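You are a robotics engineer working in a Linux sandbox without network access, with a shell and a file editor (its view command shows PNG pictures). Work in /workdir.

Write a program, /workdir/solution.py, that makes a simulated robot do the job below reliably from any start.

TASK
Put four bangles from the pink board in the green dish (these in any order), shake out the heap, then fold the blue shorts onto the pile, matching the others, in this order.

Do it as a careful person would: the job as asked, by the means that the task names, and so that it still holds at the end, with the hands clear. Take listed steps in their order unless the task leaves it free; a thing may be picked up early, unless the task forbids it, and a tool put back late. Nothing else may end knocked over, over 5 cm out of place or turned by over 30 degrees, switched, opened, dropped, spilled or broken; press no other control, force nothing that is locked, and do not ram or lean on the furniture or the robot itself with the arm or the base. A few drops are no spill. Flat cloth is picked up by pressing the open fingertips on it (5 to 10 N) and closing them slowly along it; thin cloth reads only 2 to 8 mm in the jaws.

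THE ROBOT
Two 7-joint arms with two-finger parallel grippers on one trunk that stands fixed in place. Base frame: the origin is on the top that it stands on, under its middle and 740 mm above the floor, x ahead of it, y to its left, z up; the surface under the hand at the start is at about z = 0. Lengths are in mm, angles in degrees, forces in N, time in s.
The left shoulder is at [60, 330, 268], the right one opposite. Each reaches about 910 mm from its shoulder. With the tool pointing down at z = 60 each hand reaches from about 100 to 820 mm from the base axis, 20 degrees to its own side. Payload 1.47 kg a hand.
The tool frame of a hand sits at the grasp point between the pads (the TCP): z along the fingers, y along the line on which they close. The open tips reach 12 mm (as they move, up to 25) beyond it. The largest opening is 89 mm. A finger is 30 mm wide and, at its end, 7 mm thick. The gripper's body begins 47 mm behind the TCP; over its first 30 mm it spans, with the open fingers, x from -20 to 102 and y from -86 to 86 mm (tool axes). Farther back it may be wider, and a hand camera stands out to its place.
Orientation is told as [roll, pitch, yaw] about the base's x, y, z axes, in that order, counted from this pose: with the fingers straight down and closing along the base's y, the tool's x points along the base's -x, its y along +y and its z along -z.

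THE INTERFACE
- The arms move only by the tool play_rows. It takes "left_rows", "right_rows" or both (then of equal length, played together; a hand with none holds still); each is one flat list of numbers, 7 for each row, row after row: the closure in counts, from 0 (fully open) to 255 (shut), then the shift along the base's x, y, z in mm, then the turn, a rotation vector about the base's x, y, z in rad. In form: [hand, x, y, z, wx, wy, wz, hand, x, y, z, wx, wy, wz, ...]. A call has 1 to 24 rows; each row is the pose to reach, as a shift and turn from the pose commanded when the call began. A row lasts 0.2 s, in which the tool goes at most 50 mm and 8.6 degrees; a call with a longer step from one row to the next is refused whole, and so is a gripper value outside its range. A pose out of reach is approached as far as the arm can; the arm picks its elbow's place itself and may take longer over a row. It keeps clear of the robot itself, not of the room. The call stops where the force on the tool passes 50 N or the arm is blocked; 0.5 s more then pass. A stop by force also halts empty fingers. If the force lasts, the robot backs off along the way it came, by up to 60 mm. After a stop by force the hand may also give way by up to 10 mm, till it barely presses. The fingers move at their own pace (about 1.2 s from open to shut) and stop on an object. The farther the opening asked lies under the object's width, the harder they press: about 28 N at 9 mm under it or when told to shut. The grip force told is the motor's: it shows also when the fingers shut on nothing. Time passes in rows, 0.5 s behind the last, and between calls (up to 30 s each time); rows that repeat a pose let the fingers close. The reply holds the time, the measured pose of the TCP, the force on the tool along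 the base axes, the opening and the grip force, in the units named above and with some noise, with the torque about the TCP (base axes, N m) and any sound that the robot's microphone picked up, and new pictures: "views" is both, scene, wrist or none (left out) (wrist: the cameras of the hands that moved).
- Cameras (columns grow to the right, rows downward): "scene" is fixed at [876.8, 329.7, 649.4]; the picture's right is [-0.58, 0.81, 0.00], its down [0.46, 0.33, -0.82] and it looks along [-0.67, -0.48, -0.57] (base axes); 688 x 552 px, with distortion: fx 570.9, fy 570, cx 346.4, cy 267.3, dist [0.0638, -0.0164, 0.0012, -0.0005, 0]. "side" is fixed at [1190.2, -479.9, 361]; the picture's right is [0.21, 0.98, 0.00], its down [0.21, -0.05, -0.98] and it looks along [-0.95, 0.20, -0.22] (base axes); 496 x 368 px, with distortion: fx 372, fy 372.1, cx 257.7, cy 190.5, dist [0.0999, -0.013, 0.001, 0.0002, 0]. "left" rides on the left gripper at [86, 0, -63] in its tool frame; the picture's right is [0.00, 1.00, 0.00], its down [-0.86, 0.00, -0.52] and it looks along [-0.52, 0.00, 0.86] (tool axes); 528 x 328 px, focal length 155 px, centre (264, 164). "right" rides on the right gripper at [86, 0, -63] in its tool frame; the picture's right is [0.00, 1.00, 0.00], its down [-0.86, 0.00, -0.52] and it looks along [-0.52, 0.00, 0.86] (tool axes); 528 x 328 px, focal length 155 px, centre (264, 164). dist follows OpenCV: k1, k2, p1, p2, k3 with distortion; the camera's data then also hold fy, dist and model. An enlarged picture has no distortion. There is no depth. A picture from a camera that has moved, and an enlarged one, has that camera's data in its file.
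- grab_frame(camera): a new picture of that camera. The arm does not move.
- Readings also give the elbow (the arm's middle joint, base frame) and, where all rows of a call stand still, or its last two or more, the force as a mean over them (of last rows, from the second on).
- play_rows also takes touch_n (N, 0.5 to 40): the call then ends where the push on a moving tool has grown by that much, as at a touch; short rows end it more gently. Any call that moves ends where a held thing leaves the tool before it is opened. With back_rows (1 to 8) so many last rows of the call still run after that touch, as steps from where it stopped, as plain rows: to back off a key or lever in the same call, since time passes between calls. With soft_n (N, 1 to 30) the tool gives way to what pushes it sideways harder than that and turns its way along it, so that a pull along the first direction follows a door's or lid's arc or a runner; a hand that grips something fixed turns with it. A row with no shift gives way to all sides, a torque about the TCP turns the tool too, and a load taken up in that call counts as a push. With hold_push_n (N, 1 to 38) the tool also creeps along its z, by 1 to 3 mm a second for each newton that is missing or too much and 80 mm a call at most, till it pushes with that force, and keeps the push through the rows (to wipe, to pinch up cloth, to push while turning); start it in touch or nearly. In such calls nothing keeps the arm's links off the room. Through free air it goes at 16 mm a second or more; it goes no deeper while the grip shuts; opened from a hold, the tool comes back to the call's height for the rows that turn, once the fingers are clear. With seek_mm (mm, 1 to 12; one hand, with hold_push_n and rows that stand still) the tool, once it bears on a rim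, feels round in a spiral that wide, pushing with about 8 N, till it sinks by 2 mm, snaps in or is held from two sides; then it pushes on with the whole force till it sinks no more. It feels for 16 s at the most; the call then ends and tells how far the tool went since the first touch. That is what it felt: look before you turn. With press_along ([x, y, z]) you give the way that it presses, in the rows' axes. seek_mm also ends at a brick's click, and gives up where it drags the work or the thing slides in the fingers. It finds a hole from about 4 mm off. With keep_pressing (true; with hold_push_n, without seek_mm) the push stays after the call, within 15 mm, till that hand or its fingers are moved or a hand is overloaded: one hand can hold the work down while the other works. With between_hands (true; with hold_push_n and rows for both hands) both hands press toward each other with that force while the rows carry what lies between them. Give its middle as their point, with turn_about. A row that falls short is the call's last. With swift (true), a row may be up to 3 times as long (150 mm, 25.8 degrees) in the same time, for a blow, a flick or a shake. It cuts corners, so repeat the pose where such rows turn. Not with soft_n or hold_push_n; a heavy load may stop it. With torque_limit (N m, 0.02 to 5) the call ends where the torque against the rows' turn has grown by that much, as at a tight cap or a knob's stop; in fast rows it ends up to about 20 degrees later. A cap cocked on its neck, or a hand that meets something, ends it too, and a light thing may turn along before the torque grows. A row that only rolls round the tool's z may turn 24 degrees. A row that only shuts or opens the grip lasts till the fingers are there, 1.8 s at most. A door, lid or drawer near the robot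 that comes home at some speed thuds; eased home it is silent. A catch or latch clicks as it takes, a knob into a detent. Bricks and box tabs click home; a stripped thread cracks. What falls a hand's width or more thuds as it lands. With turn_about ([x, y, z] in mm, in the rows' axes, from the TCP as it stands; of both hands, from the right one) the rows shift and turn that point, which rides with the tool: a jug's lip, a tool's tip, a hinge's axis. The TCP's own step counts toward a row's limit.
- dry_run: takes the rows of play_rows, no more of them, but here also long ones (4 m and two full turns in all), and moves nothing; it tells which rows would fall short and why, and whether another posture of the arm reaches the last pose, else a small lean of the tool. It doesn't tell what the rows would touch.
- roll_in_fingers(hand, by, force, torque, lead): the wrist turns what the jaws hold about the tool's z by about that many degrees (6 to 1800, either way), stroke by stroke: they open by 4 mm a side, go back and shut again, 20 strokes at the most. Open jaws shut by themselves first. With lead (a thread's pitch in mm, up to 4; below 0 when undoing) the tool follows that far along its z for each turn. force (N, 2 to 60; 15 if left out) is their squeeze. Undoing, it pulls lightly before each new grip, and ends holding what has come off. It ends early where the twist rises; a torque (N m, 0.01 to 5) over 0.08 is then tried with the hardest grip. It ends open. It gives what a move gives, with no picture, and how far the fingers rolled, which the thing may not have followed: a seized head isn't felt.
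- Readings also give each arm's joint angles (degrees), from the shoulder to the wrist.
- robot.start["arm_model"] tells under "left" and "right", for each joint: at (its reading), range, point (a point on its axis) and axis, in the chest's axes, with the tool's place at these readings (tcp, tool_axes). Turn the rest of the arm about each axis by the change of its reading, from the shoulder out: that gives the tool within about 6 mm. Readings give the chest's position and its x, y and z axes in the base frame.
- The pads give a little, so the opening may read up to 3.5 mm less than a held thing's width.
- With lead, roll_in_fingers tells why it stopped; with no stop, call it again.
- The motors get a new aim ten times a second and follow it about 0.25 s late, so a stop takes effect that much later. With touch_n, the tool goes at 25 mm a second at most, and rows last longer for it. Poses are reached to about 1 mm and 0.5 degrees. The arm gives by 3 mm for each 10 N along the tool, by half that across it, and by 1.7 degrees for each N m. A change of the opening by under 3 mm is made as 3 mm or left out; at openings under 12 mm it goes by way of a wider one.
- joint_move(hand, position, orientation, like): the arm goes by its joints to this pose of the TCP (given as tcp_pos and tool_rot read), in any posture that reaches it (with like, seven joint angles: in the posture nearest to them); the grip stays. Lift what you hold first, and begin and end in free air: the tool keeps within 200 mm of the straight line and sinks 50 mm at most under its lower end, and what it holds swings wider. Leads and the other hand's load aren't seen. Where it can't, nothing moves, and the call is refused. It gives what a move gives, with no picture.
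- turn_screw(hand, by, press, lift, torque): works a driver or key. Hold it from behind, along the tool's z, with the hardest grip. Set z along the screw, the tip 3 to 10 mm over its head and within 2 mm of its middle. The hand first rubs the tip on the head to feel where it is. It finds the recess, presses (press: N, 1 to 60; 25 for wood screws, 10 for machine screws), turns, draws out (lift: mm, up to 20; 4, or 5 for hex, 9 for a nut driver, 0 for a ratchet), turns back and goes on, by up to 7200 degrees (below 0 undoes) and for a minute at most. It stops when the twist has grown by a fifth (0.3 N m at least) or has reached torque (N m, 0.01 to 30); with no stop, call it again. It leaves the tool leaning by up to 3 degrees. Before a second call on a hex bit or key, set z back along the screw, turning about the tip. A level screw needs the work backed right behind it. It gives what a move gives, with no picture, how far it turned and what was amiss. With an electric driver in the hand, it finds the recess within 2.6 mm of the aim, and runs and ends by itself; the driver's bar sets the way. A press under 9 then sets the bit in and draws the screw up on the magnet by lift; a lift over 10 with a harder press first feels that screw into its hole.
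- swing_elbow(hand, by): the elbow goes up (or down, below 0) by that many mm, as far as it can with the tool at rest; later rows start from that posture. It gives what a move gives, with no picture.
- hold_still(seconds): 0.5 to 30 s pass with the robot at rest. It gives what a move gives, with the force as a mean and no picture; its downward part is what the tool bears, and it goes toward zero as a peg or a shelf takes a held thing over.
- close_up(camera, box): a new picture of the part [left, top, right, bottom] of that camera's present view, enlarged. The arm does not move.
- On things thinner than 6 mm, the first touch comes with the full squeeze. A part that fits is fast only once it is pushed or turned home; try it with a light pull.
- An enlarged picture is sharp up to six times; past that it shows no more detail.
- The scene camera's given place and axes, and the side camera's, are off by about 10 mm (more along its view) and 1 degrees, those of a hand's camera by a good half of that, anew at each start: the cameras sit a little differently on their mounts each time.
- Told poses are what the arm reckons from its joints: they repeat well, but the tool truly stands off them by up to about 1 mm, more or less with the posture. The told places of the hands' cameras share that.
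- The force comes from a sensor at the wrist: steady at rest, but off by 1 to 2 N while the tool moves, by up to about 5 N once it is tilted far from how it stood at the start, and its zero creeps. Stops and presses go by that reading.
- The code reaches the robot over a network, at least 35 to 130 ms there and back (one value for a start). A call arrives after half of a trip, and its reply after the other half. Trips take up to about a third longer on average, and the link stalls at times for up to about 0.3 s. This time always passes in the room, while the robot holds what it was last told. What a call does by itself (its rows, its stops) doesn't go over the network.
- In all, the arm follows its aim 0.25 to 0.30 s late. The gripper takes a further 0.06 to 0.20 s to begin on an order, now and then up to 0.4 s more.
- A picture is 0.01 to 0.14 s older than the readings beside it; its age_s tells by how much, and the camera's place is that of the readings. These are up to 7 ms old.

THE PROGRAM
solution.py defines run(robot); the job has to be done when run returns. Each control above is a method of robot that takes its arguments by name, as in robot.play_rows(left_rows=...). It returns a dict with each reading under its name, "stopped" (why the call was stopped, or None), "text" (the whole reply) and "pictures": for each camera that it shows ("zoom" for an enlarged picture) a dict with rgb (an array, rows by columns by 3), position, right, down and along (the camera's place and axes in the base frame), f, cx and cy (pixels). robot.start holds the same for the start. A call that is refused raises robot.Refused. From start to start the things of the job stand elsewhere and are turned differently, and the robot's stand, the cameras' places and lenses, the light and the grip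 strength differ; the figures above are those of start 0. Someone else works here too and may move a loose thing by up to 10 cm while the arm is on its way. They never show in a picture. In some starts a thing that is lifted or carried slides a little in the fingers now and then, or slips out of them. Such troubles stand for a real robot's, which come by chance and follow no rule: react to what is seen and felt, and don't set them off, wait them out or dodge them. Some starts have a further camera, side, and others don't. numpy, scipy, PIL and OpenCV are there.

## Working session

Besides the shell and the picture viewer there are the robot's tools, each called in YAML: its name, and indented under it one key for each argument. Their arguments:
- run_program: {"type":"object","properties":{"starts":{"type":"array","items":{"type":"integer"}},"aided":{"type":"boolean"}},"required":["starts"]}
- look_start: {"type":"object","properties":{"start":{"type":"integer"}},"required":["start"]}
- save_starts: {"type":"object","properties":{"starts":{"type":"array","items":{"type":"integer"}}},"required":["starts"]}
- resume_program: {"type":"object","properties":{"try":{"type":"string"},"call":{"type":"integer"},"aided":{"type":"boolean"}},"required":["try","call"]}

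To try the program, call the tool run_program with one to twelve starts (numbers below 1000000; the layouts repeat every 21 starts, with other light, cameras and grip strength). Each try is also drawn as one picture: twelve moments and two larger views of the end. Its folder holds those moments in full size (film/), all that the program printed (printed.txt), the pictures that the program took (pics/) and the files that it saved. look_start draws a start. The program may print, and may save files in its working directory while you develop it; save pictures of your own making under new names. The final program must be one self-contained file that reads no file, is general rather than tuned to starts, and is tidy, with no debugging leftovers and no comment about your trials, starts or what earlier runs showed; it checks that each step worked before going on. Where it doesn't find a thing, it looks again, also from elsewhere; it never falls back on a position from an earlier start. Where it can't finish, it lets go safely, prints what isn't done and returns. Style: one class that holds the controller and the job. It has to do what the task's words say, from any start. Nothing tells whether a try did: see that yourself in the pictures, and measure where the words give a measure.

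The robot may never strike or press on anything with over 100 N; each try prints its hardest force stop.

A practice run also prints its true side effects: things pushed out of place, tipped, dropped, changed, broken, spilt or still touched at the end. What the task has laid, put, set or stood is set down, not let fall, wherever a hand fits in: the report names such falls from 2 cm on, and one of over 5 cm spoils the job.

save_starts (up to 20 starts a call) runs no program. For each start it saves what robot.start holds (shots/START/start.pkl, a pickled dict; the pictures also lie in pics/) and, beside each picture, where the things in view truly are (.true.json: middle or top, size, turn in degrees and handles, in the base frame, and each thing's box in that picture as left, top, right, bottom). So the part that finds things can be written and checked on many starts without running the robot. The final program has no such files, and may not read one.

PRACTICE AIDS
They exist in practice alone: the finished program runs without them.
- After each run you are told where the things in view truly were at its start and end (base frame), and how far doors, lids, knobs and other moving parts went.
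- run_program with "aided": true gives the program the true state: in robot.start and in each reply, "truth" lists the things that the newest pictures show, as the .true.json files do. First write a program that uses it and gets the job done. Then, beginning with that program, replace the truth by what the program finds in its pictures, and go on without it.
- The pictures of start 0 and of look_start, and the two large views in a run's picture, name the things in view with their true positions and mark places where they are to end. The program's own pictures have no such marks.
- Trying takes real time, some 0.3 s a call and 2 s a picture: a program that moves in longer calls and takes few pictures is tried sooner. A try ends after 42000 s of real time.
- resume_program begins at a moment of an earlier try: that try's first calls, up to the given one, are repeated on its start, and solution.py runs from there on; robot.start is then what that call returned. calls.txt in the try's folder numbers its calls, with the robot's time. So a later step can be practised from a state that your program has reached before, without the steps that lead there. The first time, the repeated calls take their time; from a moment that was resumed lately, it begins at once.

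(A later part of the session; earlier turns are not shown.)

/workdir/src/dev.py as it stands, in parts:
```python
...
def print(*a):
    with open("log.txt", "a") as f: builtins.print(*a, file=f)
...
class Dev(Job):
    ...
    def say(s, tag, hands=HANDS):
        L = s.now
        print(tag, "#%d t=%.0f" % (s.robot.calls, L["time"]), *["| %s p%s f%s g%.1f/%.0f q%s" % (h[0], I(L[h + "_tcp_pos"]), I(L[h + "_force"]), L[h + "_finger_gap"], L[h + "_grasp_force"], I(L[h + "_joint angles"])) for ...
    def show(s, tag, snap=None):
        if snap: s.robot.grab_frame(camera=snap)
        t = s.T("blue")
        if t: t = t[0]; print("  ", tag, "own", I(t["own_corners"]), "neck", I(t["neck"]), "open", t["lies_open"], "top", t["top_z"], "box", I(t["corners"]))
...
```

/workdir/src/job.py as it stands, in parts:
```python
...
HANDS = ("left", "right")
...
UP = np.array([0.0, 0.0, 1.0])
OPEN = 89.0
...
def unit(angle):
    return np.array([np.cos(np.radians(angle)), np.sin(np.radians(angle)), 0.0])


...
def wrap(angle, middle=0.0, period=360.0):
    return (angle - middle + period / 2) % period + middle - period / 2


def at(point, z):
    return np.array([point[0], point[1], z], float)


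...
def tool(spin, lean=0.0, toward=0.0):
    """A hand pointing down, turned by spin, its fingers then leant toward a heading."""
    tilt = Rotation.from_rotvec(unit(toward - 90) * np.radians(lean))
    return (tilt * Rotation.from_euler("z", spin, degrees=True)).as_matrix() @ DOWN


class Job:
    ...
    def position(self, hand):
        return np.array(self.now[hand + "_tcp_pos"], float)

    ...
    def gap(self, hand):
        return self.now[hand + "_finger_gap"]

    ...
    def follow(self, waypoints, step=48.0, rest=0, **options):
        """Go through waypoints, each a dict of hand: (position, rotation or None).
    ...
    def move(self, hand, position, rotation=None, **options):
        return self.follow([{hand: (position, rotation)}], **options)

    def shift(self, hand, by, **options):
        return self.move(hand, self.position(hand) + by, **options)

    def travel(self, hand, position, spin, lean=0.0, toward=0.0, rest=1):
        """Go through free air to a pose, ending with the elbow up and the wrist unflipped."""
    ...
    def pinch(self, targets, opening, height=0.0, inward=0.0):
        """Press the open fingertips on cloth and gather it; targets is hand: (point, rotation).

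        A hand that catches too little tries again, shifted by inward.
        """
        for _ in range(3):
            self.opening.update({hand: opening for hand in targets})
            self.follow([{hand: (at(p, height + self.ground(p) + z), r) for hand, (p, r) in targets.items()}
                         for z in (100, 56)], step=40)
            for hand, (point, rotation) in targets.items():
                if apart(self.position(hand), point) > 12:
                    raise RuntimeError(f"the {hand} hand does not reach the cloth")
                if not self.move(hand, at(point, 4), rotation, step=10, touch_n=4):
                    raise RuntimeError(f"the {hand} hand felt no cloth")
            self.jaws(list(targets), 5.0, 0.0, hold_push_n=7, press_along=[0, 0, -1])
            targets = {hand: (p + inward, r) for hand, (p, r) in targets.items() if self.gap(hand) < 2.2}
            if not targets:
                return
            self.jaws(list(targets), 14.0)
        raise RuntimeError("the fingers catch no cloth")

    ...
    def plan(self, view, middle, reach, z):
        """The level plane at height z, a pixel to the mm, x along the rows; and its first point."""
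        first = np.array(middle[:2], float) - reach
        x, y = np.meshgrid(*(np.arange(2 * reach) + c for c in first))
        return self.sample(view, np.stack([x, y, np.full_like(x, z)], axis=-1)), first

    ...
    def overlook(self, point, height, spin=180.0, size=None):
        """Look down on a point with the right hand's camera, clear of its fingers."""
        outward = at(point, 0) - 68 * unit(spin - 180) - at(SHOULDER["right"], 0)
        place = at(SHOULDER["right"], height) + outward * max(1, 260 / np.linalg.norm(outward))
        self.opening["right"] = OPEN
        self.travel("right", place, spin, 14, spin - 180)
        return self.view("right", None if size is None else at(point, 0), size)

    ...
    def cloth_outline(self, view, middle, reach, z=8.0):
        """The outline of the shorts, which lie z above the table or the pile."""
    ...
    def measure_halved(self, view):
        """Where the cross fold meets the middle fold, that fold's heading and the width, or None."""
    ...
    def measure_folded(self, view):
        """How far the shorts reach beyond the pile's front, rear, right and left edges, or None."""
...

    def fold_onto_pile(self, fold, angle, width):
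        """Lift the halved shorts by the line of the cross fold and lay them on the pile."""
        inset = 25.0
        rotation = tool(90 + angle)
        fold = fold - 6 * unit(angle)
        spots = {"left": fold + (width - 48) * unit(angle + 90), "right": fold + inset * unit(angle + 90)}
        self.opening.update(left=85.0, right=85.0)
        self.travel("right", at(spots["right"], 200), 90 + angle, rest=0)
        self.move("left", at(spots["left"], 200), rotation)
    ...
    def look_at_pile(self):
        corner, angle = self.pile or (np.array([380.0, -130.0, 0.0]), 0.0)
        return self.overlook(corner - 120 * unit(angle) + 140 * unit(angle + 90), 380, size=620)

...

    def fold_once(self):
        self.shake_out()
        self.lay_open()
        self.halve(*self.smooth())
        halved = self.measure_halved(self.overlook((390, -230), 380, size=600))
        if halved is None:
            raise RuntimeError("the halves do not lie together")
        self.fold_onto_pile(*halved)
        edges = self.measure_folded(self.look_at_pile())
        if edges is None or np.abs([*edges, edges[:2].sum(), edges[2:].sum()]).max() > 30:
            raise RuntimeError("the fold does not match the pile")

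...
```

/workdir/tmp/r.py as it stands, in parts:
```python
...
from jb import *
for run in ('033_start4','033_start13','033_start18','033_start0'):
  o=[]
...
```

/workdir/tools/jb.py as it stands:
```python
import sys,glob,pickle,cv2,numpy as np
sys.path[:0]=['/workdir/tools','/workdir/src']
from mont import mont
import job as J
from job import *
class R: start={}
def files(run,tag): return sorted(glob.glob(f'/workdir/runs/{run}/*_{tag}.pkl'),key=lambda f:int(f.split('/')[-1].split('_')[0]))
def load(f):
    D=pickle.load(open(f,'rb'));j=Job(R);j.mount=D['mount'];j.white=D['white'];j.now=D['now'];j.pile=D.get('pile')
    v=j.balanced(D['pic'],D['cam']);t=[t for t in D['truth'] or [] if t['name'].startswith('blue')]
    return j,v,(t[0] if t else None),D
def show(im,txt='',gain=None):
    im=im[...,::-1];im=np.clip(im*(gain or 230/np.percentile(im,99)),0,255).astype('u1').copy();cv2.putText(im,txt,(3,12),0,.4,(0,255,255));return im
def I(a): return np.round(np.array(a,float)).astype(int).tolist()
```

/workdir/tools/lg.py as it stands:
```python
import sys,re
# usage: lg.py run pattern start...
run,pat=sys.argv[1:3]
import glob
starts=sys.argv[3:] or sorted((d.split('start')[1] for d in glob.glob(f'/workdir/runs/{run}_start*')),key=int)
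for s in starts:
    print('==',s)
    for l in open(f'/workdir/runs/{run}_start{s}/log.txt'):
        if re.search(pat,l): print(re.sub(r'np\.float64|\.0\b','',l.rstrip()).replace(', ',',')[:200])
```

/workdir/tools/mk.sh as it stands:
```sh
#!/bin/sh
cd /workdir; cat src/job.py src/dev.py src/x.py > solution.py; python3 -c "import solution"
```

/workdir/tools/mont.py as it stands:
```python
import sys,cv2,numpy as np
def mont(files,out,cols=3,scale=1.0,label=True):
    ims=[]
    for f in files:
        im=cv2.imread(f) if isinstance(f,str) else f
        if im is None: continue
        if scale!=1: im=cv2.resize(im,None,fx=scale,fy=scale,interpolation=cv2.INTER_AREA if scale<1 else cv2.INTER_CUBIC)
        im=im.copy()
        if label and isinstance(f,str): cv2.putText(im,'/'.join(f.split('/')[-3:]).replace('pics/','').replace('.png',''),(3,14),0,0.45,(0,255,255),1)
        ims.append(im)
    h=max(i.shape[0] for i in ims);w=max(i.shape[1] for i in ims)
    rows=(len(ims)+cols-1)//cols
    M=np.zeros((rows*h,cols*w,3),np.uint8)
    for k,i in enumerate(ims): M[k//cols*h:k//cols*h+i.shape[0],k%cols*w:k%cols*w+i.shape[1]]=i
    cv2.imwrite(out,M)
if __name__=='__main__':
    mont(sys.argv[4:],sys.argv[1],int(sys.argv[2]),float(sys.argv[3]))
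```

View /workdir/tmp/a.png

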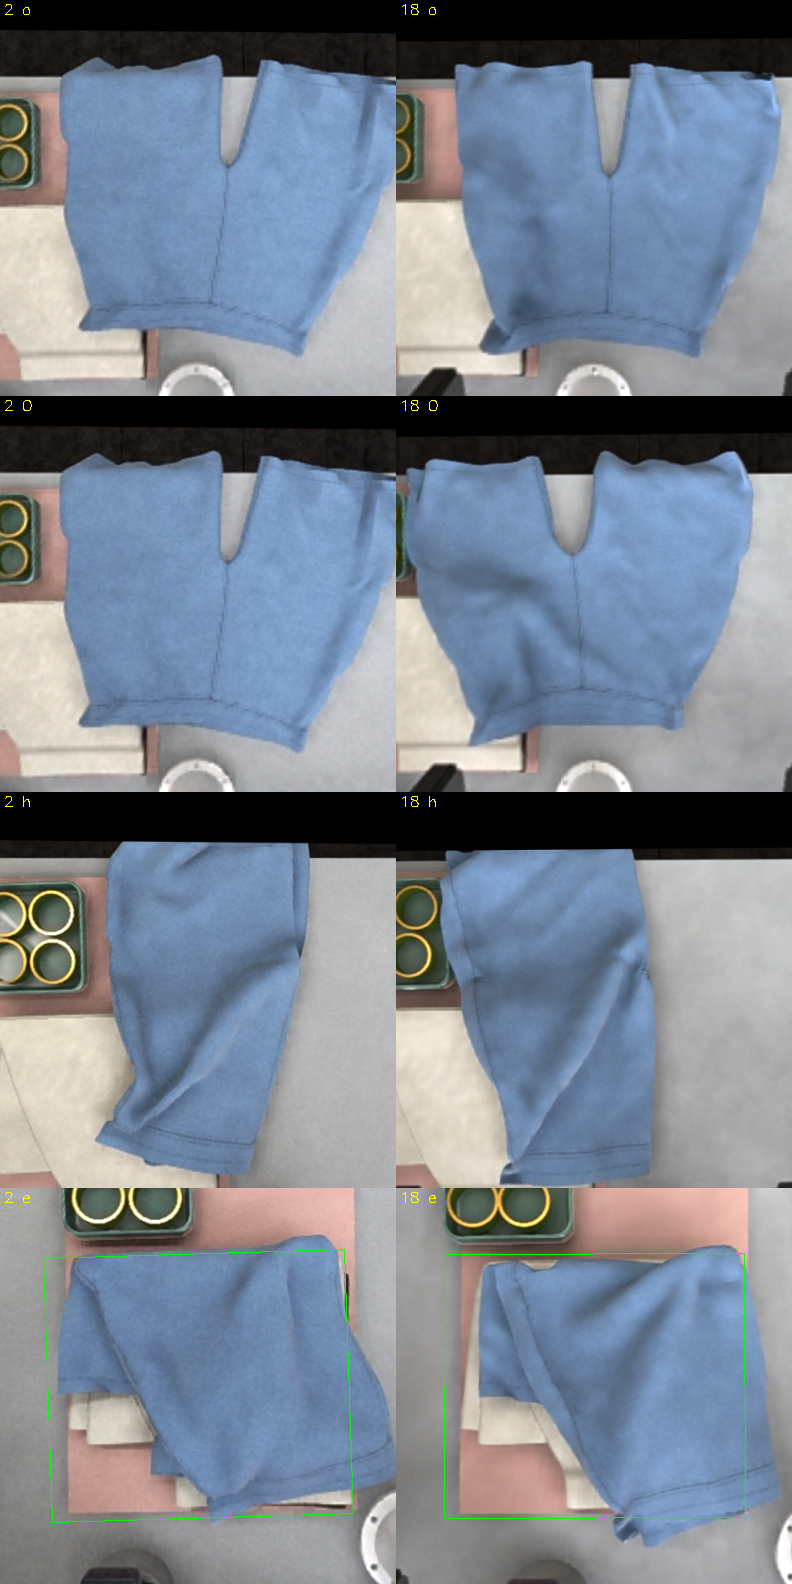

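```bash
cd /workdir && python3 tools/lg.py 033 'halved \(|shut.*\| l.*\| r|opening.*\| l.*\| r|folded|end own' 1 2 4 11 12 13 14 | cut -c1-170 | grep -v 'p\[2[0-9][0-9],-1' ; ls shots | head -30; python3 - <<'E'
import json,glob,numpy as np
for s in range(20):
    f=glob.glob(f'/workdir/shots/{s}/pics/*scene*.true.json')
    if not f: continue
    T=json.load(open(f[0]));T=T if isinstance(T,list) else T.get('things',T)
    o={}
    for t in T:
        for k in ('folded cream','green','pink','blue'):
            if t['name'].startswith(k): o[k]=t
    if s==0: print({k:list(v) for k,v in o.items()})
    print(s,*[(k[:4],[int(x) for x in (v.get('centre') or v.get('top') or v.get('middle'))[:2]],v.get('yaw'),v.get('size') if k=='pink' else '') for k,v in o.items() if k!='blue'])
E
```

```text
== 1
  halved ([486,-338,0],[-9,251])
  shut #171 t=278 | l p[527,-120,37] f[5,-4,7] g13.3/20 q[40,47,5,82,-5,51,-52] | r p[492,-313,34] f[0,0,8] g11.1/28 q[1,14,1,137,0,29,102]
  opening #175 t=290 | l p[364,160,70] f[-3,0,3] g10/28 q[25,34,-8,105,18,95,-81] | r p[367,-41,71] f[-2,1,2] g8.9/28 q[16,43,17,92,15,94,117]
  folded [34,31,31,-8] pile [370,-77,38] 0.6
   end own [[235,227,50],[186,193,45],[84,66,49],[110,95,85]] neck [122,-74,74] open 0.31 top 90 box [[365,-67,63],[368,186,66],[186,207,46],[119,-92,54]]
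    raise RuntimeError("the shorts are not folded onto the pile")
RuntimeError: the shorts are not folded onto the pile
== 2
  halved ([501,-377,0],[-15,269])
  shut #155 t=246 | l p[565,-143,37] f[2,-1,7] g8.5/11 q[39,58,7,61,-7,61,-59] | r p[510,-353,33] f[1,0,7] g11.5/23 q[-3,16,0,133,0,30,102]
  opening #159 t=258 | l p[382,24,70] f[-1,0,2] g6.8/7 q[27,46,3,86,24,98,-66] | r p[386,-197,70] f[-1,0,2] g10.8/21 q[8,36,8,102,8,96,102]
  folded [27,42,36,-24] pile [391,-233,38] 1.2
   end own [[261,41,45],[193,32,47],[85,-96,59],[117,-78,83]] neck [118,-248,71] open 0.33 top 91 box [[404,-210,63],[382,54,73],[101,-66,68],[115,-256,54]]
    raise RuntimeError("the shorts are not folded onto the pile")
RuntimeError: the shorts are not folded onto the pile
== 4
  halved ([543,-314,0],[-2,246])
  shut #194 t=311 | l p[556,-95,34] f[1,0,10] g8.8/27 q[37,48,5,79,-4,52,-49] | r p[546,-288,35] f[-1,1,8] g14.3/28 q[7,21,-2,124,2,34,96]
  opening #198 t=324 | l p[358,168,70] f[-3,0,2] g8.4/26 q[23,32,-8,109,20,93,-80] | r p[375,-27,70] f[-2,0,2] g12.2/24 q[22,47,13,84,15,99,115]
  folded [29,31,27,-41] pile [383,-64,38] 5.1
   end own [[199,162,48],[171,185,61],[79,69,56],[100,91,84]] neck [103,-88,69] open 0.31 top 94 box [[382,-60,64],[355,200,57],[90,98,63],[102,-94,51]]
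    raise RuntimeError("the shorts are not folded onto the pile")
RuntimeError: the shorts are not folded onto the pile
== 11
  halved ([469,-324,0],[-6,284])
  shut #168 t=256 | l p[496,-68,36] f[0,-1,8] g9.1/21 q[40,37,2,99,-2,44,-52] | r p[473,-298,32] f[1,0,7] g12/18 q[3,11,1,141,0,27,100]
  opening #172 t=269 | l p[355,81,69] f[0,-1,1] g6.5/12 q[31,36,-7,102,27,94,-74] | r p[373,-154,70] f[-3,-1,1] g8.4/27 q[12,37,10,101,9,96,104]
  folded [34,43,52,-10] pile [379,-190,38] 4.4
   end own [[219,96,54],[159,-79,45],[69,-137,55],[87,-46,69]] neck [124,-231,54] open 0.34 top 87 box [[375,-186,64],[356,107,57],[84,-38,71],[129,-255,36]]
    raise RuntimeError("the shorts are not folded onto the pile")
RuntimeError: the shorts are not folded onto the pile
== 12
  halved ([495,-358,0],[-12,258])
  shut #180 t=270 | l p[544,-132,39] f[0,0,9] g6.5/21 q[40,52,6,71,-6,57,-56] | r p[502,-333,33] f[0,2,9] g11.8/27 q[-1,15,1,135,-1,29,102]
  opening #184 t=282 | l p[390,26,70] f[0,0,1] g5.3/18 q[28,48,2,82,22,101,-67] | r p[386,-183,70] f[-2,1,1] g9.9/23 q[8,36,8,102,10,96,104]
  folded [31,12,51,-38] pile [390,-220,38] -0.8
   end own [[241,50,46],[198,-95,45],[154,-157,45],[131,-39,77]] neck [121,-210,74] open 0.32 top 101 box [[405,-193,65],[394,60,55],[124,-36,73],[114,-250,38]]
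    raise RuntimeError("the shorts are not folded onto the pile")
RuntimeError: the shorts are not folded onto the pile
== 13
  halved ([482,-329,0],[-3,273])
  shut #218 t=323 | l p[497,-85,38] f[0,-2,7] g6/22 q[41,39,3,95,-3,46,-48] | r p[487,-303,33] f[1,1,8] g11.5/23 q[2,13,1,138,-1,28,97]
  opening #222 t=335 | l p[352,157,70] f[-2,0,0] g5.5/20 q[28,31,-13,111,24,93,-80] | r p[383,-64,71] f[-1,0,0] g9.9/18 q[17,46,16,86,10,100,113]
  folded [29,38,3,-26] pile [391,-100,38] 7.9
   end own [[202,154,45],[146,153,57],[81,20,74],[126,25,95]] neck [117,-136,59] open 0.32 top 98 box [[386,-87,68],[354,171,59],[146,153,57],[117,-136,59]]
    raise RuntimeError("the shorts are not folded onto the pile")
RuntimeError: the shorts are not folded onto the pile
== 14
  halved ([516,-293,0],[2,256])
  shut #208 t=308 | l p[510,-65,38] f[2,-2,7] g5.2/21 q[40,38,2,97,-2,45,-45] | r p[518,-268,34] f[1,0,7] g13.2/18 q[8,18,0,131,0,31,96]
  opening #212 t=320 | l p[370,40,70] f[0,0,1] g5.2/20 q[33,44,-3,88,24,100,-71] | r p[358,-166,70] f[-2,0,2] g10.4/28 q[11,32,7,109,14,92,105]
  folded [30,-9,76,-47] pile [360,-203,38] -3
   end own [[230,69,60],[165,-128,45],[118,-143,54],[108,-48,67]] neck [111,-231,56] open 0.3 top 93 box [[364,-189,63],[375,64,56],[108,-34,65],[113,-259,28]]
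    raise RuntimeError("the shorts are not folded onto the pile")
RuntimeError: the shorts are not folded onto the pile
0
1
10
11
12
13
14
15
16
17
18
19
2
3
4
5
6
7
8
9
{'blue': ['name', 'centre', 'corners', 'top_z', 'own_corners', 'lies_open', 'neck', 'box'], 'folded cream': ['name', 'centre', 'size', 'yaw', 'tilt', 'foot_top_z', 'box'], 'pink': ['name', 'centre', 'size', 'yaw', 'tilt', 'foot_top_z', 'box'], 'green': ['name', 'centre', 'size', 'yaw', 'tilt', 'foot_top_z', 'box']}
0 ('fold', [245, 32], 88.0, '') ('pink', [330, 19], 86.0, [340.0, 480.0, 6.0]) ('gree', [488, 99], 86.0, '')
1 ('fold', [232, 80], 90.0, '') ('pink', [318, 71], 89.0, [340.0, 480.0, 6.0]) ('gree', [471, 159], 89.0, '')
2 ('gree', [486, -1], 91.0, '') ('pink', [335, -92], 91.0, [340.0, 480.0, 6.0]) ('fold', [249, -86], 92.0, '')
3 ('gree', [482, 121], 87.0, '') ('pink', [326, 40], 87.0, [340.0, 480.0, 6.0]) ('fold', [241, 52], 88.0, '')
4 ('fold', [232, 79], 95.0, '') ('pink', [318, 77], 94.0, [340.0, 480.0, 6.0]) ('gree', [464, 177], 94.0, '')
5 ('fold', [240, 92], 92.0, '') ('pink', [326, 86], 91.0, [340.0, 480.0, 6.0]) ('gree', [477, 178], 91.0, '')
6 ('pink', [331, 74], 93.0, [340.0, 480.0, 6.0]) ('gree', [479, 171], 93.0, '') ('fold', [245, 77], 94.0, '')
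7 ('gree', [480, 144], 88.0, '') ('pink', [325, 60], 88.0, [340.0, 480.0, 6.0]) ('fold', [240, 70], 89.0, '')
8 ('fold', [232, -22], 98.0, '') ('pink', [318, -20], 96.0, [340.0, 480.0, 6.0]) ('gree', [459, 86], 96.0, '')
9 ('fold', [232, 58], 96.0, '') ('pink', [318, 58], 94.0, [340.0, 480.0, 6.0]) ('gree', [462, 159], 94.0, '')
10 ('fold', [258, 44], 90.0, '') ('pink', [344, 35], 89.0, [340.0, 480.0, 6.0]) ('gree', [497, 123], 89.0, '')
11 ('fold', [229, -47], 95.0, '') ('pink', [315, -49], 93.0, [340.0, 480.0, 6.0]) ('gree', [461, 50], 93.0, '')
12 ('fold', [254, -65], 90.0, '') ('pink', [340, -75], 88.0, [340.0, 480.0, 6.0]) ('gree', [495, 10], 88.0, '')
13 ('gree', [458, 147], 97.0, '') ('pink', [318, 39], 97.0, [340.0, 480.0, 6.0]) ('fold', [232, 36], 98.0, '')
14 ('fold', [230, -41], 87.0, '') ('pink', [315, -54], 86.0, [340.0, 480.0, 6.0]) ('gree', [472, 26], 86.0, '')
15 ('gree', [475, 39], 91.0, '') ('pink', [324, -53], 91.0, [340.0, 480.0, 6.0]) ('fold', [239, -47], 92.0, '')
16 ('gree', [467, 179], 94.0, '') ('pink', [322, 78], 94.0, [340.0, 480.0, 6.0]) ('fold', [236, 80], 95.0, '')
17 ('gree', [479, 94], 91.0, '') ('pink', [329, 1], 91.0, [340.0, 480.0, 6.0]) ('fold', [243, 6], 93.0, '')
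18 ('fold', [259, -59], 91.0, '') ('pink', [345, -67], 90.0, [340.0, 480.0, 6.0]) ('gree', [497, 21], 90.0, '')
19 ('fold', [248, 26], 91.0, '') ('pink', [334, 19], 90.0, [340.0, 480.0, 6.0]) ('gree', [486, 108], 90.0, '')
```

```bash
cd /workdir && sed -n 145,152p runs/034_start2/calls.txt | cut -c1-150; sed -n 169,176p runs/034_start18/calls.txt | cut -c1-150; python3 tools/lg.py 034 'lay_open|open \(|STOP|with the|shut.*l p\[[12]|halve ' 3 4 6 11 14 | cut -c1-190; cat tools/kin.py | head -50
```

```text
145 230.0 s play_rows
146 232.8 s joint_move
147 234.3 s play_rows
148 236.5 s play_rows
149 236.6 s grab_frame
150 236.7 s close_up
151 239.1 s joint_move
152 240.4 s play_rows
169 274.0 s play_rows
170 276.4 s play_rows
171 279.1 s play_rows
172 282.0 s joint_move
173 282.1 s grab_frame
174 282.1 s close_up
175 284.4 s joint_move
176 285.7 s play_rows
== 3
lay_open #142 t=196 | l p[350,130,280] f[0,0,0] g88.4/0 q[35,-24,0,132,0,72,5] | r p[219,-517,192] f[0,1,0] g49.9/0 q[-89,-38,42,147,12,79,-59]
  open ([158,-326,0],-5.1,[[184,178],[232,245],[258,261],[275,287]])
halve #150 t=211 | l p[196,-438,118] f[1,0,0] g40/0 q[50,58,40,76,-35,22,-5] | r p[462,-627,140] f[0,0,0] g27.5/0 q[-36,11,0,118,0,50,-22]
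with the shorts: the left hand does not reach the cloth
== 4
lay_open #152 t=210 | l p[351,129,279] f[0,0,0] g88.5/0 q[35,-24,0,132,0,72,4] | r p[220,-517,192] f[0,0,0] g49.7/0 q[-92,-40,44,147,13,79,-60]
  open ([168,-336,0],-6.9,[[187,182],[221,246],[220,272],[226,295]])
  shut #162 t=232 | l p[166,-509,30] f[0,1,7] g8/11 q[65,83,38,45,-34,20,-13]
  STOP stopped in row 5 (right hand): the arm was blocked (upper arm on the other arm); the commanded pose is now the measured
halve #171 t=251 | l p[179,-392,169] f[2,0,0] g23.4/0 q[43,45,43,92,-32,20,-4] | r p[501,-319,245] f[0,0,2] g24.1/0 q[7,-3,2,118,-18,71,23]
with the shorts: stopped in row 5 (right hand): the arm was blocked (upper arm on the other arm); the commanded pose is now the measured one
== 6
lay_open #124 t=172 | l p[350,129,279] f[0,0,0] g88.7/0 q[35,-24,0,132,0,72,5] | r p[220,-517,192] f[0,0,0] g49.7/0 q[-159,48,128,145,-35,93,-5]
  open ([166,-341,0],-5,[[184,180],[237,240],[265,263],[284,280]])
  shut #134 t=197 | l p[163,-511,30] f[1,1,7] g8.5/14 q[63,86,47,42,-48,22,-6]
  STOP stopped in row 3 (left hand): the arm was blocked (arm near the other arm); the commanded pose is now the measured one
halve #147 t=225 | l p[165,-417,142] f[0,0,0] g23.9/0 q[44,54,47,85,-49,21,8] | r p[495,-367,210] f[0,0,2] g23.9/0 q[13,-4,-11,125,-18,62,18]
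with the shorts: stopped in row 3 (left hand): the arm was blocked (arm near the other arm); the commanded pose is now the measured one
== 11
lay_open #145 t=190 | l p[350,130,280] f[0,0,0] g88.8/0 q[35,-25,0,132,0,72,5] | r p[219,-519,191] f[0,0,0] g50.4/0 q[-62,-29,18,148,-2,77,-44]
  open ([156,-355,0],2.3,[[174,202],[237,223],[265,256],[289,262]])
  open ([170,-318,0],-1.2,[[187,166],[251,236],[280,274],[302,301]])
halve #164 t=223 | l p[202,-449,113] f[0,0,0] g40.1/0 q[40,78,72,68,-79,40,11] | r p[495,-596,141] f[0,0,0] g28.1/0 q[-45,14,14,115,-4,52,-17]
with the shorts: the left hand does not reach the cloth
== 14
  STOP stopped in row 4 (left hand): the arm was blocked; the commanded pose is now the measured one
lay_open #161 t=207 | l p[201,-73,231] f[0,1,0] g49.1/0 q[-103,28,176,161,22,7,-38] | r p[219,-518,188] f[0,0,0] g49.6/0 q[-86,-37,40,148,10,77,-55]
with the shorts: stopped in row 4 (left hand): the arm was blocked; the commanded pose is now the measured one
import numpy as np,pickle
from scipy.spatial.transform import Rotation as Rot
from scipy.optimize import least_squares
M=pickle.load(open('/workdir/shots/0/start.pkl','rb'))['arm_model']
DOWN=np.diag([-1.,1,-1])
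def ori(r=0,p=0,y=0): return Rot.from_euler('xyz',[r,p,y],degrees=True).as_matrix()@DOWN
def fk(h,q):
    m=M[h];R=np.eye(3);t=np.zeros(3);pts=[]
    for i in range(7):
        p=np.array(m['point'][i]);a=np.array(m['axis'][i])
        pts.append(R@p+t+[0,0,267.7])
        Ri=Rot.from_rotvec(a/np.linalg.norm(a)*np.radians(q[i]-m['at'][i])).as_matrix()
        t=R@(p-Ri@p)+t;R=R@Ri
    return R@np.array(m['tcp'])+t+[0,0,267.7],R@np.array(m['tool_axes']).T,pts
def ik(h,p,R,q0,w=0.02):
    lo,hi=np.array(M[h]['range']).T
    def f(q):
        P,Q,_=fk(h,q)
        return np.r_[P-p,Rot.from_matrix(Q@R.T).as_rotvec()*300,w*(q-q0),w*q[2]]
    r=least_squares(f,np.clip(q0,lo+1,hi-1),bounds=(lo,hi))
    return r.x,np.linalg.norm(r.fun[:6])
def aim(az,tilt,spin):
    """fingers lean by tilt toward azimuth az; spin = yaw of the upright tool"""
    ax=np.array([np.sin(np.radians(az)),-np.cos(np.radians(az)),0])
    return Rot.from_rotvec(ax*np.radians(tilt)).as_matrix()@ori(0,0,spin)
if __name__=='__main__':
    np.set_printoptions(precision=0,suppress=True)
    for h,p,R in [('left',[449,0,447],ori(-78,0,0)),('left',[450,-330,350],aim(-90,60,90)),('left',[450,-250,560],aim(-90,60,90)),('left',[580,-330,500],aim(-90,70,90)),('left',[580,-330,500],aim(-55,75,90)),('left',[400,-330,250],aim(-90,50,90)),('left',[200,-330,30],aim(-90,45,90)),('left',[200,-330,30],aim(-120,45,90)),
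      ('right',[450,-400,660],aim(0,50,0)),('right',[580,-700,500],aim(0,40,90)),('right',[200,-700,30],aim(0,0,90)),('right',[200,-330,30],aim(0,0,90)),('right',[160,-300,30],aim(0,0,0)),('right',[130,-100,70],aim(0,0,0))]:
        q,e=ik(h,np.array(p),R,np.array(M[h]['at']))
        print(h,p,'err %.1f'%e,q,'elbow',fk(h,q)[2][3],'wrist',fk(h,q)[2][4])
```

```bash
cd /workdir && cp src/job.py src/job_034.py
cat > src/x.py <<'E'

import os, glob, json
class Exp(Dev):
    attempts = 1; catch = 108; short = 25; brush = True
    def recall(s, run):
        """State of an earlier try from its last picture; variant from the queue."""
        fs = sorted(glob.glob("/workdir/runs/%s/*.pkl" % run), key=os.path.getmtime)
        D = pickle.load(open(fs[-1], "rb")); s.mount = D["mount"]; s.white = D["white"]; s.pile = D["pile"]
        t = [t for t in json.load(open(glob.glob("/workdir/shots/%d/pics/*scene*.true.json" % (s.start % 21))[0])) if t["name"].startswith("green")][0]
        s.dish = (at(t["centre"], 30), wrap(t["yaw"], 0, 90))
        for h in HANDS: s.opening[h] = 0.0 if s.now[h + "_grasp_force"] > 2 else s.gap(h)
    def snap(s, *cams):
        for c in cams: s.robot.grab_frame(camera=c)
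    def require_hold(s, *hands):
        if s.robot.tag == "fold_onto_pile": s.say("  carry"); s.show("carry", "scene")
        super().require_hold(*hands)
    def put_down(s): pass
    def slide(s, fold, angle, width):
        spot = fold - 25 * unit(angle) + 28 * unit(angle + 90)
        s.opening["right"] = 85.0
        s.travel("right", at(spot, 120), 90 + angle, rest=0)
        s.move("right", at(spot, 50))
        s.move("right", at(spot, 4), step=10, touch_n=3)
        z = s.position("right")[2]
        s.follow([{"right": (at((445, -500), z), tool(90))}], step=15, hold_push_n=s.push, press_along=[0, 0, -1])
        s.say("slid"); s.shift("right", 100 * UP)
    def jaws(s, hands, *o, **k):
        if s.slow and "hold_push_n" in k:
            k["hold_push_n"] = s.push; o = (*np.linspace(s.opening[hands[0]], 13, 14)[1:], 5.0, 0.0)
        super().jaws(hands, *o, **k)
    def run(s):
        here = os.getcwd().split("/")[-1]; n = int(here[:3]); s.start = int(here.split("start")[1]); k = n - 35
        s.recall("034_start%d" % s.start); s.robot.tag = "fold_once"; s.slow = False; s.push = 6
        if k % 2: s.slow = True; s.push = 12
        print("variant", k)
        halved = s.measure_halved(s.overlook((390, -230), 380, size=600))
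        if not s.slow:
            s.slide(*halved)
            halved = s.measure_halved(s.overlook((390, -400), 380, size=600))
        s.fold_onto_pile(*halved)
        s.measure_folded(s.look_at_pile())
E
python3 - <<'E'
import json,glob
print(type(json.load(open(glob.glob("/workdir/shots/2/pics/*scene*.true.json")[0]))))
E
sh tools/mk.sh
```

```text
<class 'dict'>
```

```bash
cd /workdir && python3 - <<'E'
import json,glob
d=json.load(open(glob.glob("/workdir/shots/2/pics/*scene*.true.json")[0]));print(list(d))
E
sed -i 's/\.true\.json" % (s.start % 21))\[0\])) if/.true.json" % (s.start % 21))[0]))["things"] if/' src/x.py; sh tools/mk.sh
```

```text
['time_s', 'things']
```

resume_program:
  try: "034_start2"
  call: 147
  aided: true

```text
start 2: the program ran to its end; ended at 248 s after 9 calls; force stops 0; side effects: none; picture: runs/035_start2/film.png
truly, at the start (base frame, mm): bangle middle [571.0, -136.0, 15.0], turned -28.0 degrees; keep dish top [486.0, -1.0, 10.0], turned 91.0 degrees; bangle middle [531.0, -223.0, 15.0], turned -89.0 degrees; bangle middle [472.0, -364.0, 9.0], turned -30.0 degrees; bangle middle [439.0, -139.0, 15.0], turned -89.0 degrees; blue denim shorts middle [248.0, -807.0, 33.0], its own corners (two of the hem, then the upper outer ends) [[186.0, -879.0, 1.0], [300.0, -845.0, 1.0], [296.0, -778.0, 3.0], [117.0, -763.0, 6.0]], the middle of its top edge [272.0, -704.0, 1.0], 24% lying open; green dish middle [486.0, -1.0, 19.0], turned 91.0 degrees; pink board middle [335.0, -92.0, 3.0], turned 91.0 degrees; folded cream shorts middle [249.0, -86.0, 34.0], turned 92.0 degrees; folded black shorts middle [259.0, -83.0, 15.0], turned 89.0 degrees
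truly, at the end (base frame, mm): bangle middle [517.0, 33.0, 19.0], turned -127.0 degrees; keep dish top [486.0, 1.0, 10.0], turned 92.0 degrees; bangle middle [455.0, 33.0, 19.0], turned -24.0 degrees; bangle middle [519.0, -29.0, 19.0], turned -88.0 degrees; bangle middle [455.0, -31.0, 19.0], turned -29.0 degrees; blue denim shorts middle [417.0, -391.0, 8.0], its own corners (two of the hem, then the upper outer ends) [[625.0, -277.0, 8.0], [637.0, -248.0, -39.0], [196.0, -341.0, 11.0], [209.0, -330.0, 53.0]], the middle of its top edge [193.0, -499.0, 26.0], 44% lying open; yellow small plug middle [341.0, 295.0, 6.0], turned 90.0 degrees; green dish middle [486.0, 1.0, 19.0], turned 92.0 degrees; folded cream shorts middle [249.0, -86.0, 34.0], turned 92.0 degrees; pink board middle [335.0, -92.0, 3.0], turned 91.0 degrees; yellow wide plug middle [340.0, 355.0, 6.0], turned 90.0 degrees; yellow lead middle [459.0, 325.0, 2.0]; folded black shorts middle [259.0, -83.0, 15.0], turned 89.0 degrees; white small plug middle [339.0, 409.0, 6.0], turned 90.0 degrees; earrings middle [284.0, -440.0, -253.0], turned 86.0 degrees; label feeder middle [253.0, -630.0, -232.0], turned 90.0 degrees
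truly, parts that move: pink mailer left front ear turns from 90 (shut) to 0 (open) degrees: -0 at the start, -0 to -0 on the way, -0 at the end; pink mailer front wall turns from 90 (shut) to 0 (open) degrees: 0 at the start, 0 to 0 on the way, 0 at the end; pink mailer right front ear turns from 90 (shut) to 0 (open) degrees: -0 at the start, -0 to -0 on the way, -0 at the end
```

resume_program:
  try: "034_start2"
  call: 147
  aided: true

```text
start 2: the program ran to its end; ended at 280 s after 23 calls; force stops 0; side effects: none; picture: runs/036_start2/film.png
truly, at the start (base frame, mm): bangle middle [571.0, -136.0, 15.0], turned -28.0 degrees; keep dish top [486.0, -1.0, 10.0], turned 91.0 degrees; bangle middle [531.0, -223.0, 15.0], turned -89.0 degrees; bangle middle [472.0, -364.0, 9.0], turned -30.0 degrees; bangle middle [439.0, -139.0, 15.0], turned -89.0 degrees; blue denim shorts middle [248.0, -807.0, 33.0], its own corners (two of the hem, then the upper outer ends) [[186.0, -879.0, 1.0], [300.0, -845.0, 1.0], [296.0, -778.0, 3.0], [117.0, -763.0, 6.0]], the middle of its top edge [272.0, -704.0, 1.0], 24% lying open; green dish middle [486.0, -1.0, 19.0], turned 91.0 degrees; pink board middle [335.0, -92.0, 3.0], turned 91.0 degrees; folded cream shorts middle [249.0, -86.0, 34.0], turned 92.0 degrees; folded black shorts middle [259.0, -83.0, 15.0], turned 89.0 degrees
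truly, at the end (base frame, mm): bangle middle [517.0, 33.0, 19.0], turned -127.0 degrees; keep dish top [486.0, 1.0, 10.0], turned 92.0 degrees; bangle middle [455.0, 33.0, 19.0], turned -24.0 degrees; bangle middle [519.0, -29.0, 19.0], turned -88.0 degrees; bangle middle [455.0, -31.0, 19.0], turned -29.0 degrees; blue denim shorts middle [250.0, -129.0, 60.0], its own corners (two of the hem, then the upper outer ends) [[241.0, 55.0, 56.0], [193.0, -81.0, 45.0], [143.0, -184.0, 44.0], [102.0, -81.0, 68.0]], the middle of its top edge [130.0, -262.0, 67.0], 32% lying open; folded cream shorts middle [249.0, -86.0, 34.0], turned 92.0 degrees; folded black shorts middle [259.0, -83.0, 15.0], turned 89.0 degrees; yellow wide plug middle [340.0, 355.0, 6.0], turned 90.0 degrees; yellow small plug middle [341.0, 295.0, 6.0], turned 90.0 degrees; white small plug middle [339.0, 409.0, 6.0], turned 90.0 degrees; yellow lead middle [459.0, 325.0, 2.0]; white wide plug middle [340.0, 469.0, 6.0], turned 90.0 degrees; pink board middle [335.0, -93.0, 3.0], turned 91.0 degrees; white lead middle [460.0, 439.0, 2.0]
truly, parts that move: pink mailer left front ear turns from 90 (shut) to 0 (open) degrees: -0 at the start, -0 to -0 on the way, -0 at the end; pink mailer front wall turns from 90 (shut) to 0 (open) degrees: 0 at the start, 0 to 0 on the way, 0 at the end
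```

```bash
cd /workdir; for r in 035 036; do python3 tools/lg.py $r . | cut -c1-170; done
```

```text
== 2
variant 0
  halved ([448,-361,0],[-14,273])
   halved own [[634,-150,0],[635,-129,-56],[204,-155,53],[233,-108,69]] neck [178,-283,29] open 0.43 top 89 box [[647,-133,-47],[238,-100,70],[177,-288,20],[633,-374,-9]]
  joint_move right [22,-49,2,135,-4,81,24] -> [-5,-9,5,146,1,43,104] None
slid #8 t=247 | l p[351,130,279] f[0,0,0] g88.7/0 q[35,-24,0,132,0,73,5] | r p[446,-500,19] f[0,3,7] g86/3 q[-22,14,-2,139,1,26,65]
  STOP stopped in row 3 (right hand): the held thing left the tool; the commanded pose is now the measured one
END RuntimeError: stopped in row 3 (right hand): the held thing left the tool; the commanded pose is now the measured one
== 2
variant 1
  halved ([448,-361,0],[-14,273])
   halved own [[634,-150,0],[635,-129,-56],[204,-155,53],[233,-108,69]] neck [178,-283,29] open 0.43 top 89 box [[647,-133,-47],[238,-100,70],[177,-288,20],[633,-374,-9]]
  joint_move right [22,-49,2,135,-4,81,24] -> [-9,-14,8,136,2,58,102] None
  shut #10 t=256 | l p[499,-145,37] f[0,-1,12] g10.1/24 q[43,47,6,80,-6,52,-54] | r p[454,-335,33] f[1,0,13] g12.4/23 q[-8,8,7,146,-2,26,105]
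  carry #11 t=259 | l p[405,-78,345] f[0,-2,-2] g9.5/23 q[41,12,11,82,-2,86,-53] | r p[353,-275,346] f[0,2,-2] g8.8/25 q[-4,-35,10,128,6,87,108]
   carry own [[426,-33,208],[420,-180,70],[306,-209,46],[281,-145,86]] neck [272,-284,97] open 0.14 top 363 box [[436,-24,271],[277,-136,87],[275,-312,93],[379,-323,177]]
  carry #14 t=265 | l p[132,-6,340] f[0,-1,0] g8.8/22 q[39,-9,10,117,40,106,-40] | r p[138,-204,340] f[0,1,-3] g8.8/25 q[5,-32,14,132,21,128,108]
   carry own [[96,37,209],[155,-89,71],[124,-160,44],[10,-112,95]] neck [53,-232,105] open 0.14 top 353 box [[162,-252,190],[112,57,283],[2,-107,95],[68,-266,99]]
  opening #16 t=269 | l p[374,1,70] f[0,0,0] g8.8/21 q[30,46,2,84,26,98,-64] | r p[380,-198,70] f[-2,0,2] g8.8/25 q[4,36,12,103,6,96,103]
fold_onto_pile #19 t=276 | l p[330,329,380] f[0,0,0] g35.6/0 q[20,-40,-12,125,-8,94,-110] | r p[440,-196,210] f[0,0,0] g35.6/0 q[5,35,12,80,7,119,106]
  folded [12,13,41,-12] pile [391,-234,38] 1.7
   end own [[241,55,56],[193,-81,45],[143,-184,44],[102,-81,68]] neck [130,-262,67] open 0.32 top 97 box [[396,-212,70],[378,51,61],[100,-72,70],[130,-286,39]]
```

```bash
cd /workdir && tail -3 runs/035_start2/calls.txt | cut -c1-100; python3 - <<'E'
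s=open('/workdir/src/x.py').read()
s=s.replace('s.say("slid"); s.shift("right", 100 * UP)','s.say("slid"); s.jaws(["right"], OPEN); s.shift("right", 100 * UP)').replace('s.opening["right"] = 85.0','s.opening["right"] = 80.0').replace("if k % 2: s.slow","if 0: s.slow")
open('/workdir/src/x.py','w').write(s)
E
sh tools/mk.sh
```

```text
154 243.7 s play_rows
155 246.8 s play_rows
156 247.9 s play_rows
```

resume_program:
  try: "034_start2"
  call: 147
  aided: true

```text
start 2: the program ran to its end; ended at 261 s after 17 calls; force stops 0; side effects: none; picture: runs/037_start2/film.png
truly, at the start (base frame, mm): bangle middle [571.0, -136.0, 15.0], turned -28.0 degrees; keep dish top [486.0, -1.0, 10.0], turned 91.0 degrees; bangle middle [531.0, -223.0, 15.0], turned -89.0 degrees; bangle middle [472.0, -364.0, 9.0], turned -30.0 degrees; bangle middle [439.0, -139.0, 15.0], turned -89.0 degrees; blue denim shorts middle [248.0, -807.0, 33.0], its own corners (two of the hem, then the upper outer ends) [[186.0, -879.0, 1.0], [300.0, -845.0, 1.0], [296.0, -778.0, 3.0], [117.0, -763.0, 6.0]], the middle of its top edge [272.0, -704.0, 1.0], 24% lying open; green dish middle [486.0, -1.0, 19.0], turned 91.0 degrees; pink board middle [335.0, -92.0, 3.0], turned 91.0 degrees; folded cream shorts middle [249.0, -86.0, 34.0], turned 92.0 degrees; folded black shorts middle [259.0, -83.0, 15.0], turned 89.0 degrees
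truly, at the end (base frame, mm): bangle middle [517.0, 33.0, 19.0], turned -127.0 degrees; keep dish top [486.0, 1.0, 10.0], turned 92.0 degrees; bangle middle [455.0, 33.0, 19.0], turned -24.0 degrees; bangle middle [519.0, -29.0, 19.0], turned -88.0 degrees; bangle middle [455.0, -31.0, 19.0], turned -29.0 degrees; blue denim shorts middle [417.0, -392.0, 8.0], its own corners (two of the hem, then the upper outer ends) [[626.0, -282.0, 6.0], [633.0, -254.0, -43.0], [197.0, -337.0, 10.0], [211.0, -319.0, 49.0]], the middle of its top edge [191.0, -495.0, 26.0], 44% lying open; pink board middle [335.0, -92.0, 3.0], turned 91.0 degrees; folded cream shorts middle [249.0, -86.0, 34.0], turned 92.0 degrees; green dish middle [486.0, 1.0, 19.0], turned 92.0 degrees; folded black shorts middle [259.0, -83.0, 15.0], turned 89.0 degrees
truly, parts that move: pink mailer left front ear turns from 90 (shut) to 0 (open) degrees: -0 at the start, -0 to -0 on the way, -0 at the end; pink mailer front wall turns from 90 (shut) to 0 (open) degrees: 0 at the start, 0 to 0 on the way, 0 at the end
```

```bash
cd /workdir; python3 tools/lg.py 037 . | cut -c1-170; cat > tools/seq.py <<'E'
import sys;sys.path[:0]=['/workdir/tools']
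from jb import *
# seq.py scale run_start[:i,j,..] ... : top views of the right camera's pictures (last of each pair), one row for each try
sc=float(sys.argv[1]);rows=[]
for a in sys.argv[2:]:
    R,_,sel=a.partition(':');R=R.replace('_','_start')
    fs=sorted(glob.glob(f'/workdir/runs/{R}/*.pkl'),key=lambda f:int(f.split('/')[-1].split('_')[0]))
    fs=[f for f in fs if f.split('_',2)[-1][:-4] in ('fold_once','smooth','x')]
    L=[load(f) for f in fs];L=[l for l in L if l[3]['cam']=='right']
    L=[l for k,l in enumerate(L) if k==len(L)-1 or np.abs(L[k+1][1]['origin']-l[1]['origin']).max()>2 or L[k+1][3]['now']['time']!=l[3]['now']['time']]
    if sel: L=[L[int(k)] for k in sel.split(',') if -len(L)<=int(k)<len(L)]
    row=[]
    for j,v,t,D in L:
        c,ang=j.pile;on=v['origin'][0]<330
        if on: mid,half,z=c-140*unit(ang)+150*unit(ang+90),200,52
        else:
            o=j.cloth_outline(v,(400,-330),450);mid=(o.min(0)+o.max(0))/2;half=int(np.ptp(o,axis=0).max()/2+20);z=10
        im,first=j.plan(v,mid,half,z);im=show(im)
        if on:
            P=np.array([c,c-280*unit(ang),c-280*unit(ang)+319*unit(ang+90),c+319*unit(ang+90)])[:,:2]-first
            cv2.polylines(im,[P.astype(np.int32)],True,(0,255,0),1)
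        im=np.ascontiguousarray(im.transpose(1,0,2)[::-1,::-1]);im=cv2.resize(im,(int(660*sc),)*2,interpolation=cv2.INTER_AREA)
        cv2.putText(im,a.split(':')[0],(3,14),0,.5,(0,255,255));row.append(im)
    rows.append(row)
n=max(map(len,rows));blank=np.zeros((int(660*sc),)*2+(3,),'u1')
cols=n*max(1,int(1500/(660*sc*n)))
mont([im for r in rows for im in r+[blank]*(n-len(r))],'/workdir/tmp/a.png',min(cols,n*len(rows)))
E
python3 tools/seq.py .6 037_2
```

```text
== 2
variant 2
  halved ([448,-361,0],[-14,273])
   halved own [[634,-150,0],[635,-129,-56],[204,-155,53],[233,-108,69]] neck [178,-283,29] open 0.43 top 89 box [[647,-133,-47],[238,-100,70],[177,-288,20],[633,-374,-9]]
  joint_move right [22,-49,2,135,-4,81,24] -> [-6,-9,6,146,1,43,104] None
slid #8 t=246 | l p[351,130,279] f[0,0,0] g88.7/0 q[35,-24,0,132,0,73,5] | r p[446,-499,22] f[0,2,5] g80.8/2 q[-23,14,-1,139,1,27,66]
  opening #8 t=246 | r p[446,-499,22] f[0,2,5] g80.8/2 q[-23,14,-1,139,1,27,66]
  halved ([469,-524,0],[-4,277])
   halved own [[626,-282,6],[633,-254,-43],[197,-337,10],[211,-319,49]] neck [191,-495,26] open 0.44 top 55 box [[635,-502,-33],[644,-259,-34],[211,-313,45],[190,-500,17]
  joint_move right [-3,-52,-9,136,-5,82,-9] -> [-21,-4,-1,126,0,58,72] None
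fold_onto_pile #17 t=261 | l p[464,-241,202] f[0,0,0] g84.8/0 q[52,62,11,27,-10,91,-29] | r p[466,-499,175] f[0,0,0] g84.8/0 q[-21,-2,-1,128,0,54,71]
END RuntimeError: the left hand does not reach the cloth
```

View /workdir/tmp/a.png

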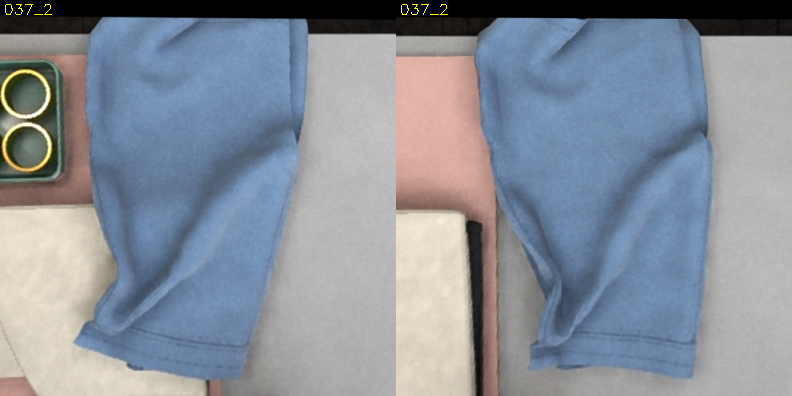

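```bash
cd /workdir && for r in 033_start1 033_start4 033_start13 033_start14 030_start7; do ls runs/$r/*.pkl | tail -8 | xargs -n1 basename | tr '\n' ' '; echo; done; python3 - <<'E'
import sys;sys.path[:0]=['/workdir/tools']
from jb import *
out=[]
for R in ['033_start1','033_start2','033_start4','033_start11','033_start12','033_start13','033_start14','031_start7']:
    fs=sorted(glob.glob(f'/workdir/runs/{R}/*.pkl'),key=lambda f:int(f.split('/')[-1].split('_')[0]))
    for f in fs:
        j,v,t,D=load(f)
        if t and D['cam']=='right' and 0.38<t['lies_open']<0.5 and v['focal']>170 and v['origin'][2]>350:
            o=j.cloth_outline(v,(400,-330),450);mid=(o.min(0)+o.max(0))/2
            im,first=j.plan(v,mid,240,10);im=show(im);im=np.ascontiguousarray(im.transpose(1,0,2)[::-1,::-1]);im=cv2.resize(im,(360,360),interpolation=cv2.INTER_AREA)
            cv2.putText(im,R,(3,14),0,.5,(0,255,255));out.append(im);break
mont(out,'/workdir/tmp/a.png',4)
E
```

```text
34_smooth.pkl 35_smooth.pkl 36_halve.pkl 37_fold_once.pkl 38_fold_once.pkl 39_fold_once.pkl 40_fold_once.pkl 41_fold_once.pkl 
43_smooth.pkl 44_smooth.pkl 45_halve.pkl 46_fold_once.pkl 47_fold_once.pkl 48_fold_once.pkl 49_fold_once.pkl 50_fold_once.pkl 
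51_smooth.pkl 52_smooth.pkl 53_halve.pkl 54_fold_once.pkl 55_fold_once.pkl 56_fold_once.pkl 57_fold_once.pkl 58_fold_once.pkl 
48_smooth.pkl 49_smooth.pkl 50_halve.pkl 51_fold_once.pkl 52_fold_once.pkl 53_fold_once.pkl 54_fold_once.pkl 55_fold_once.pkl 
02_x.pkl 03_x.pkl 04_x.pkl 05_x.pkl 06_x.pkl 07_x.pkl 08_x.pkl 09_x.pkl 
```

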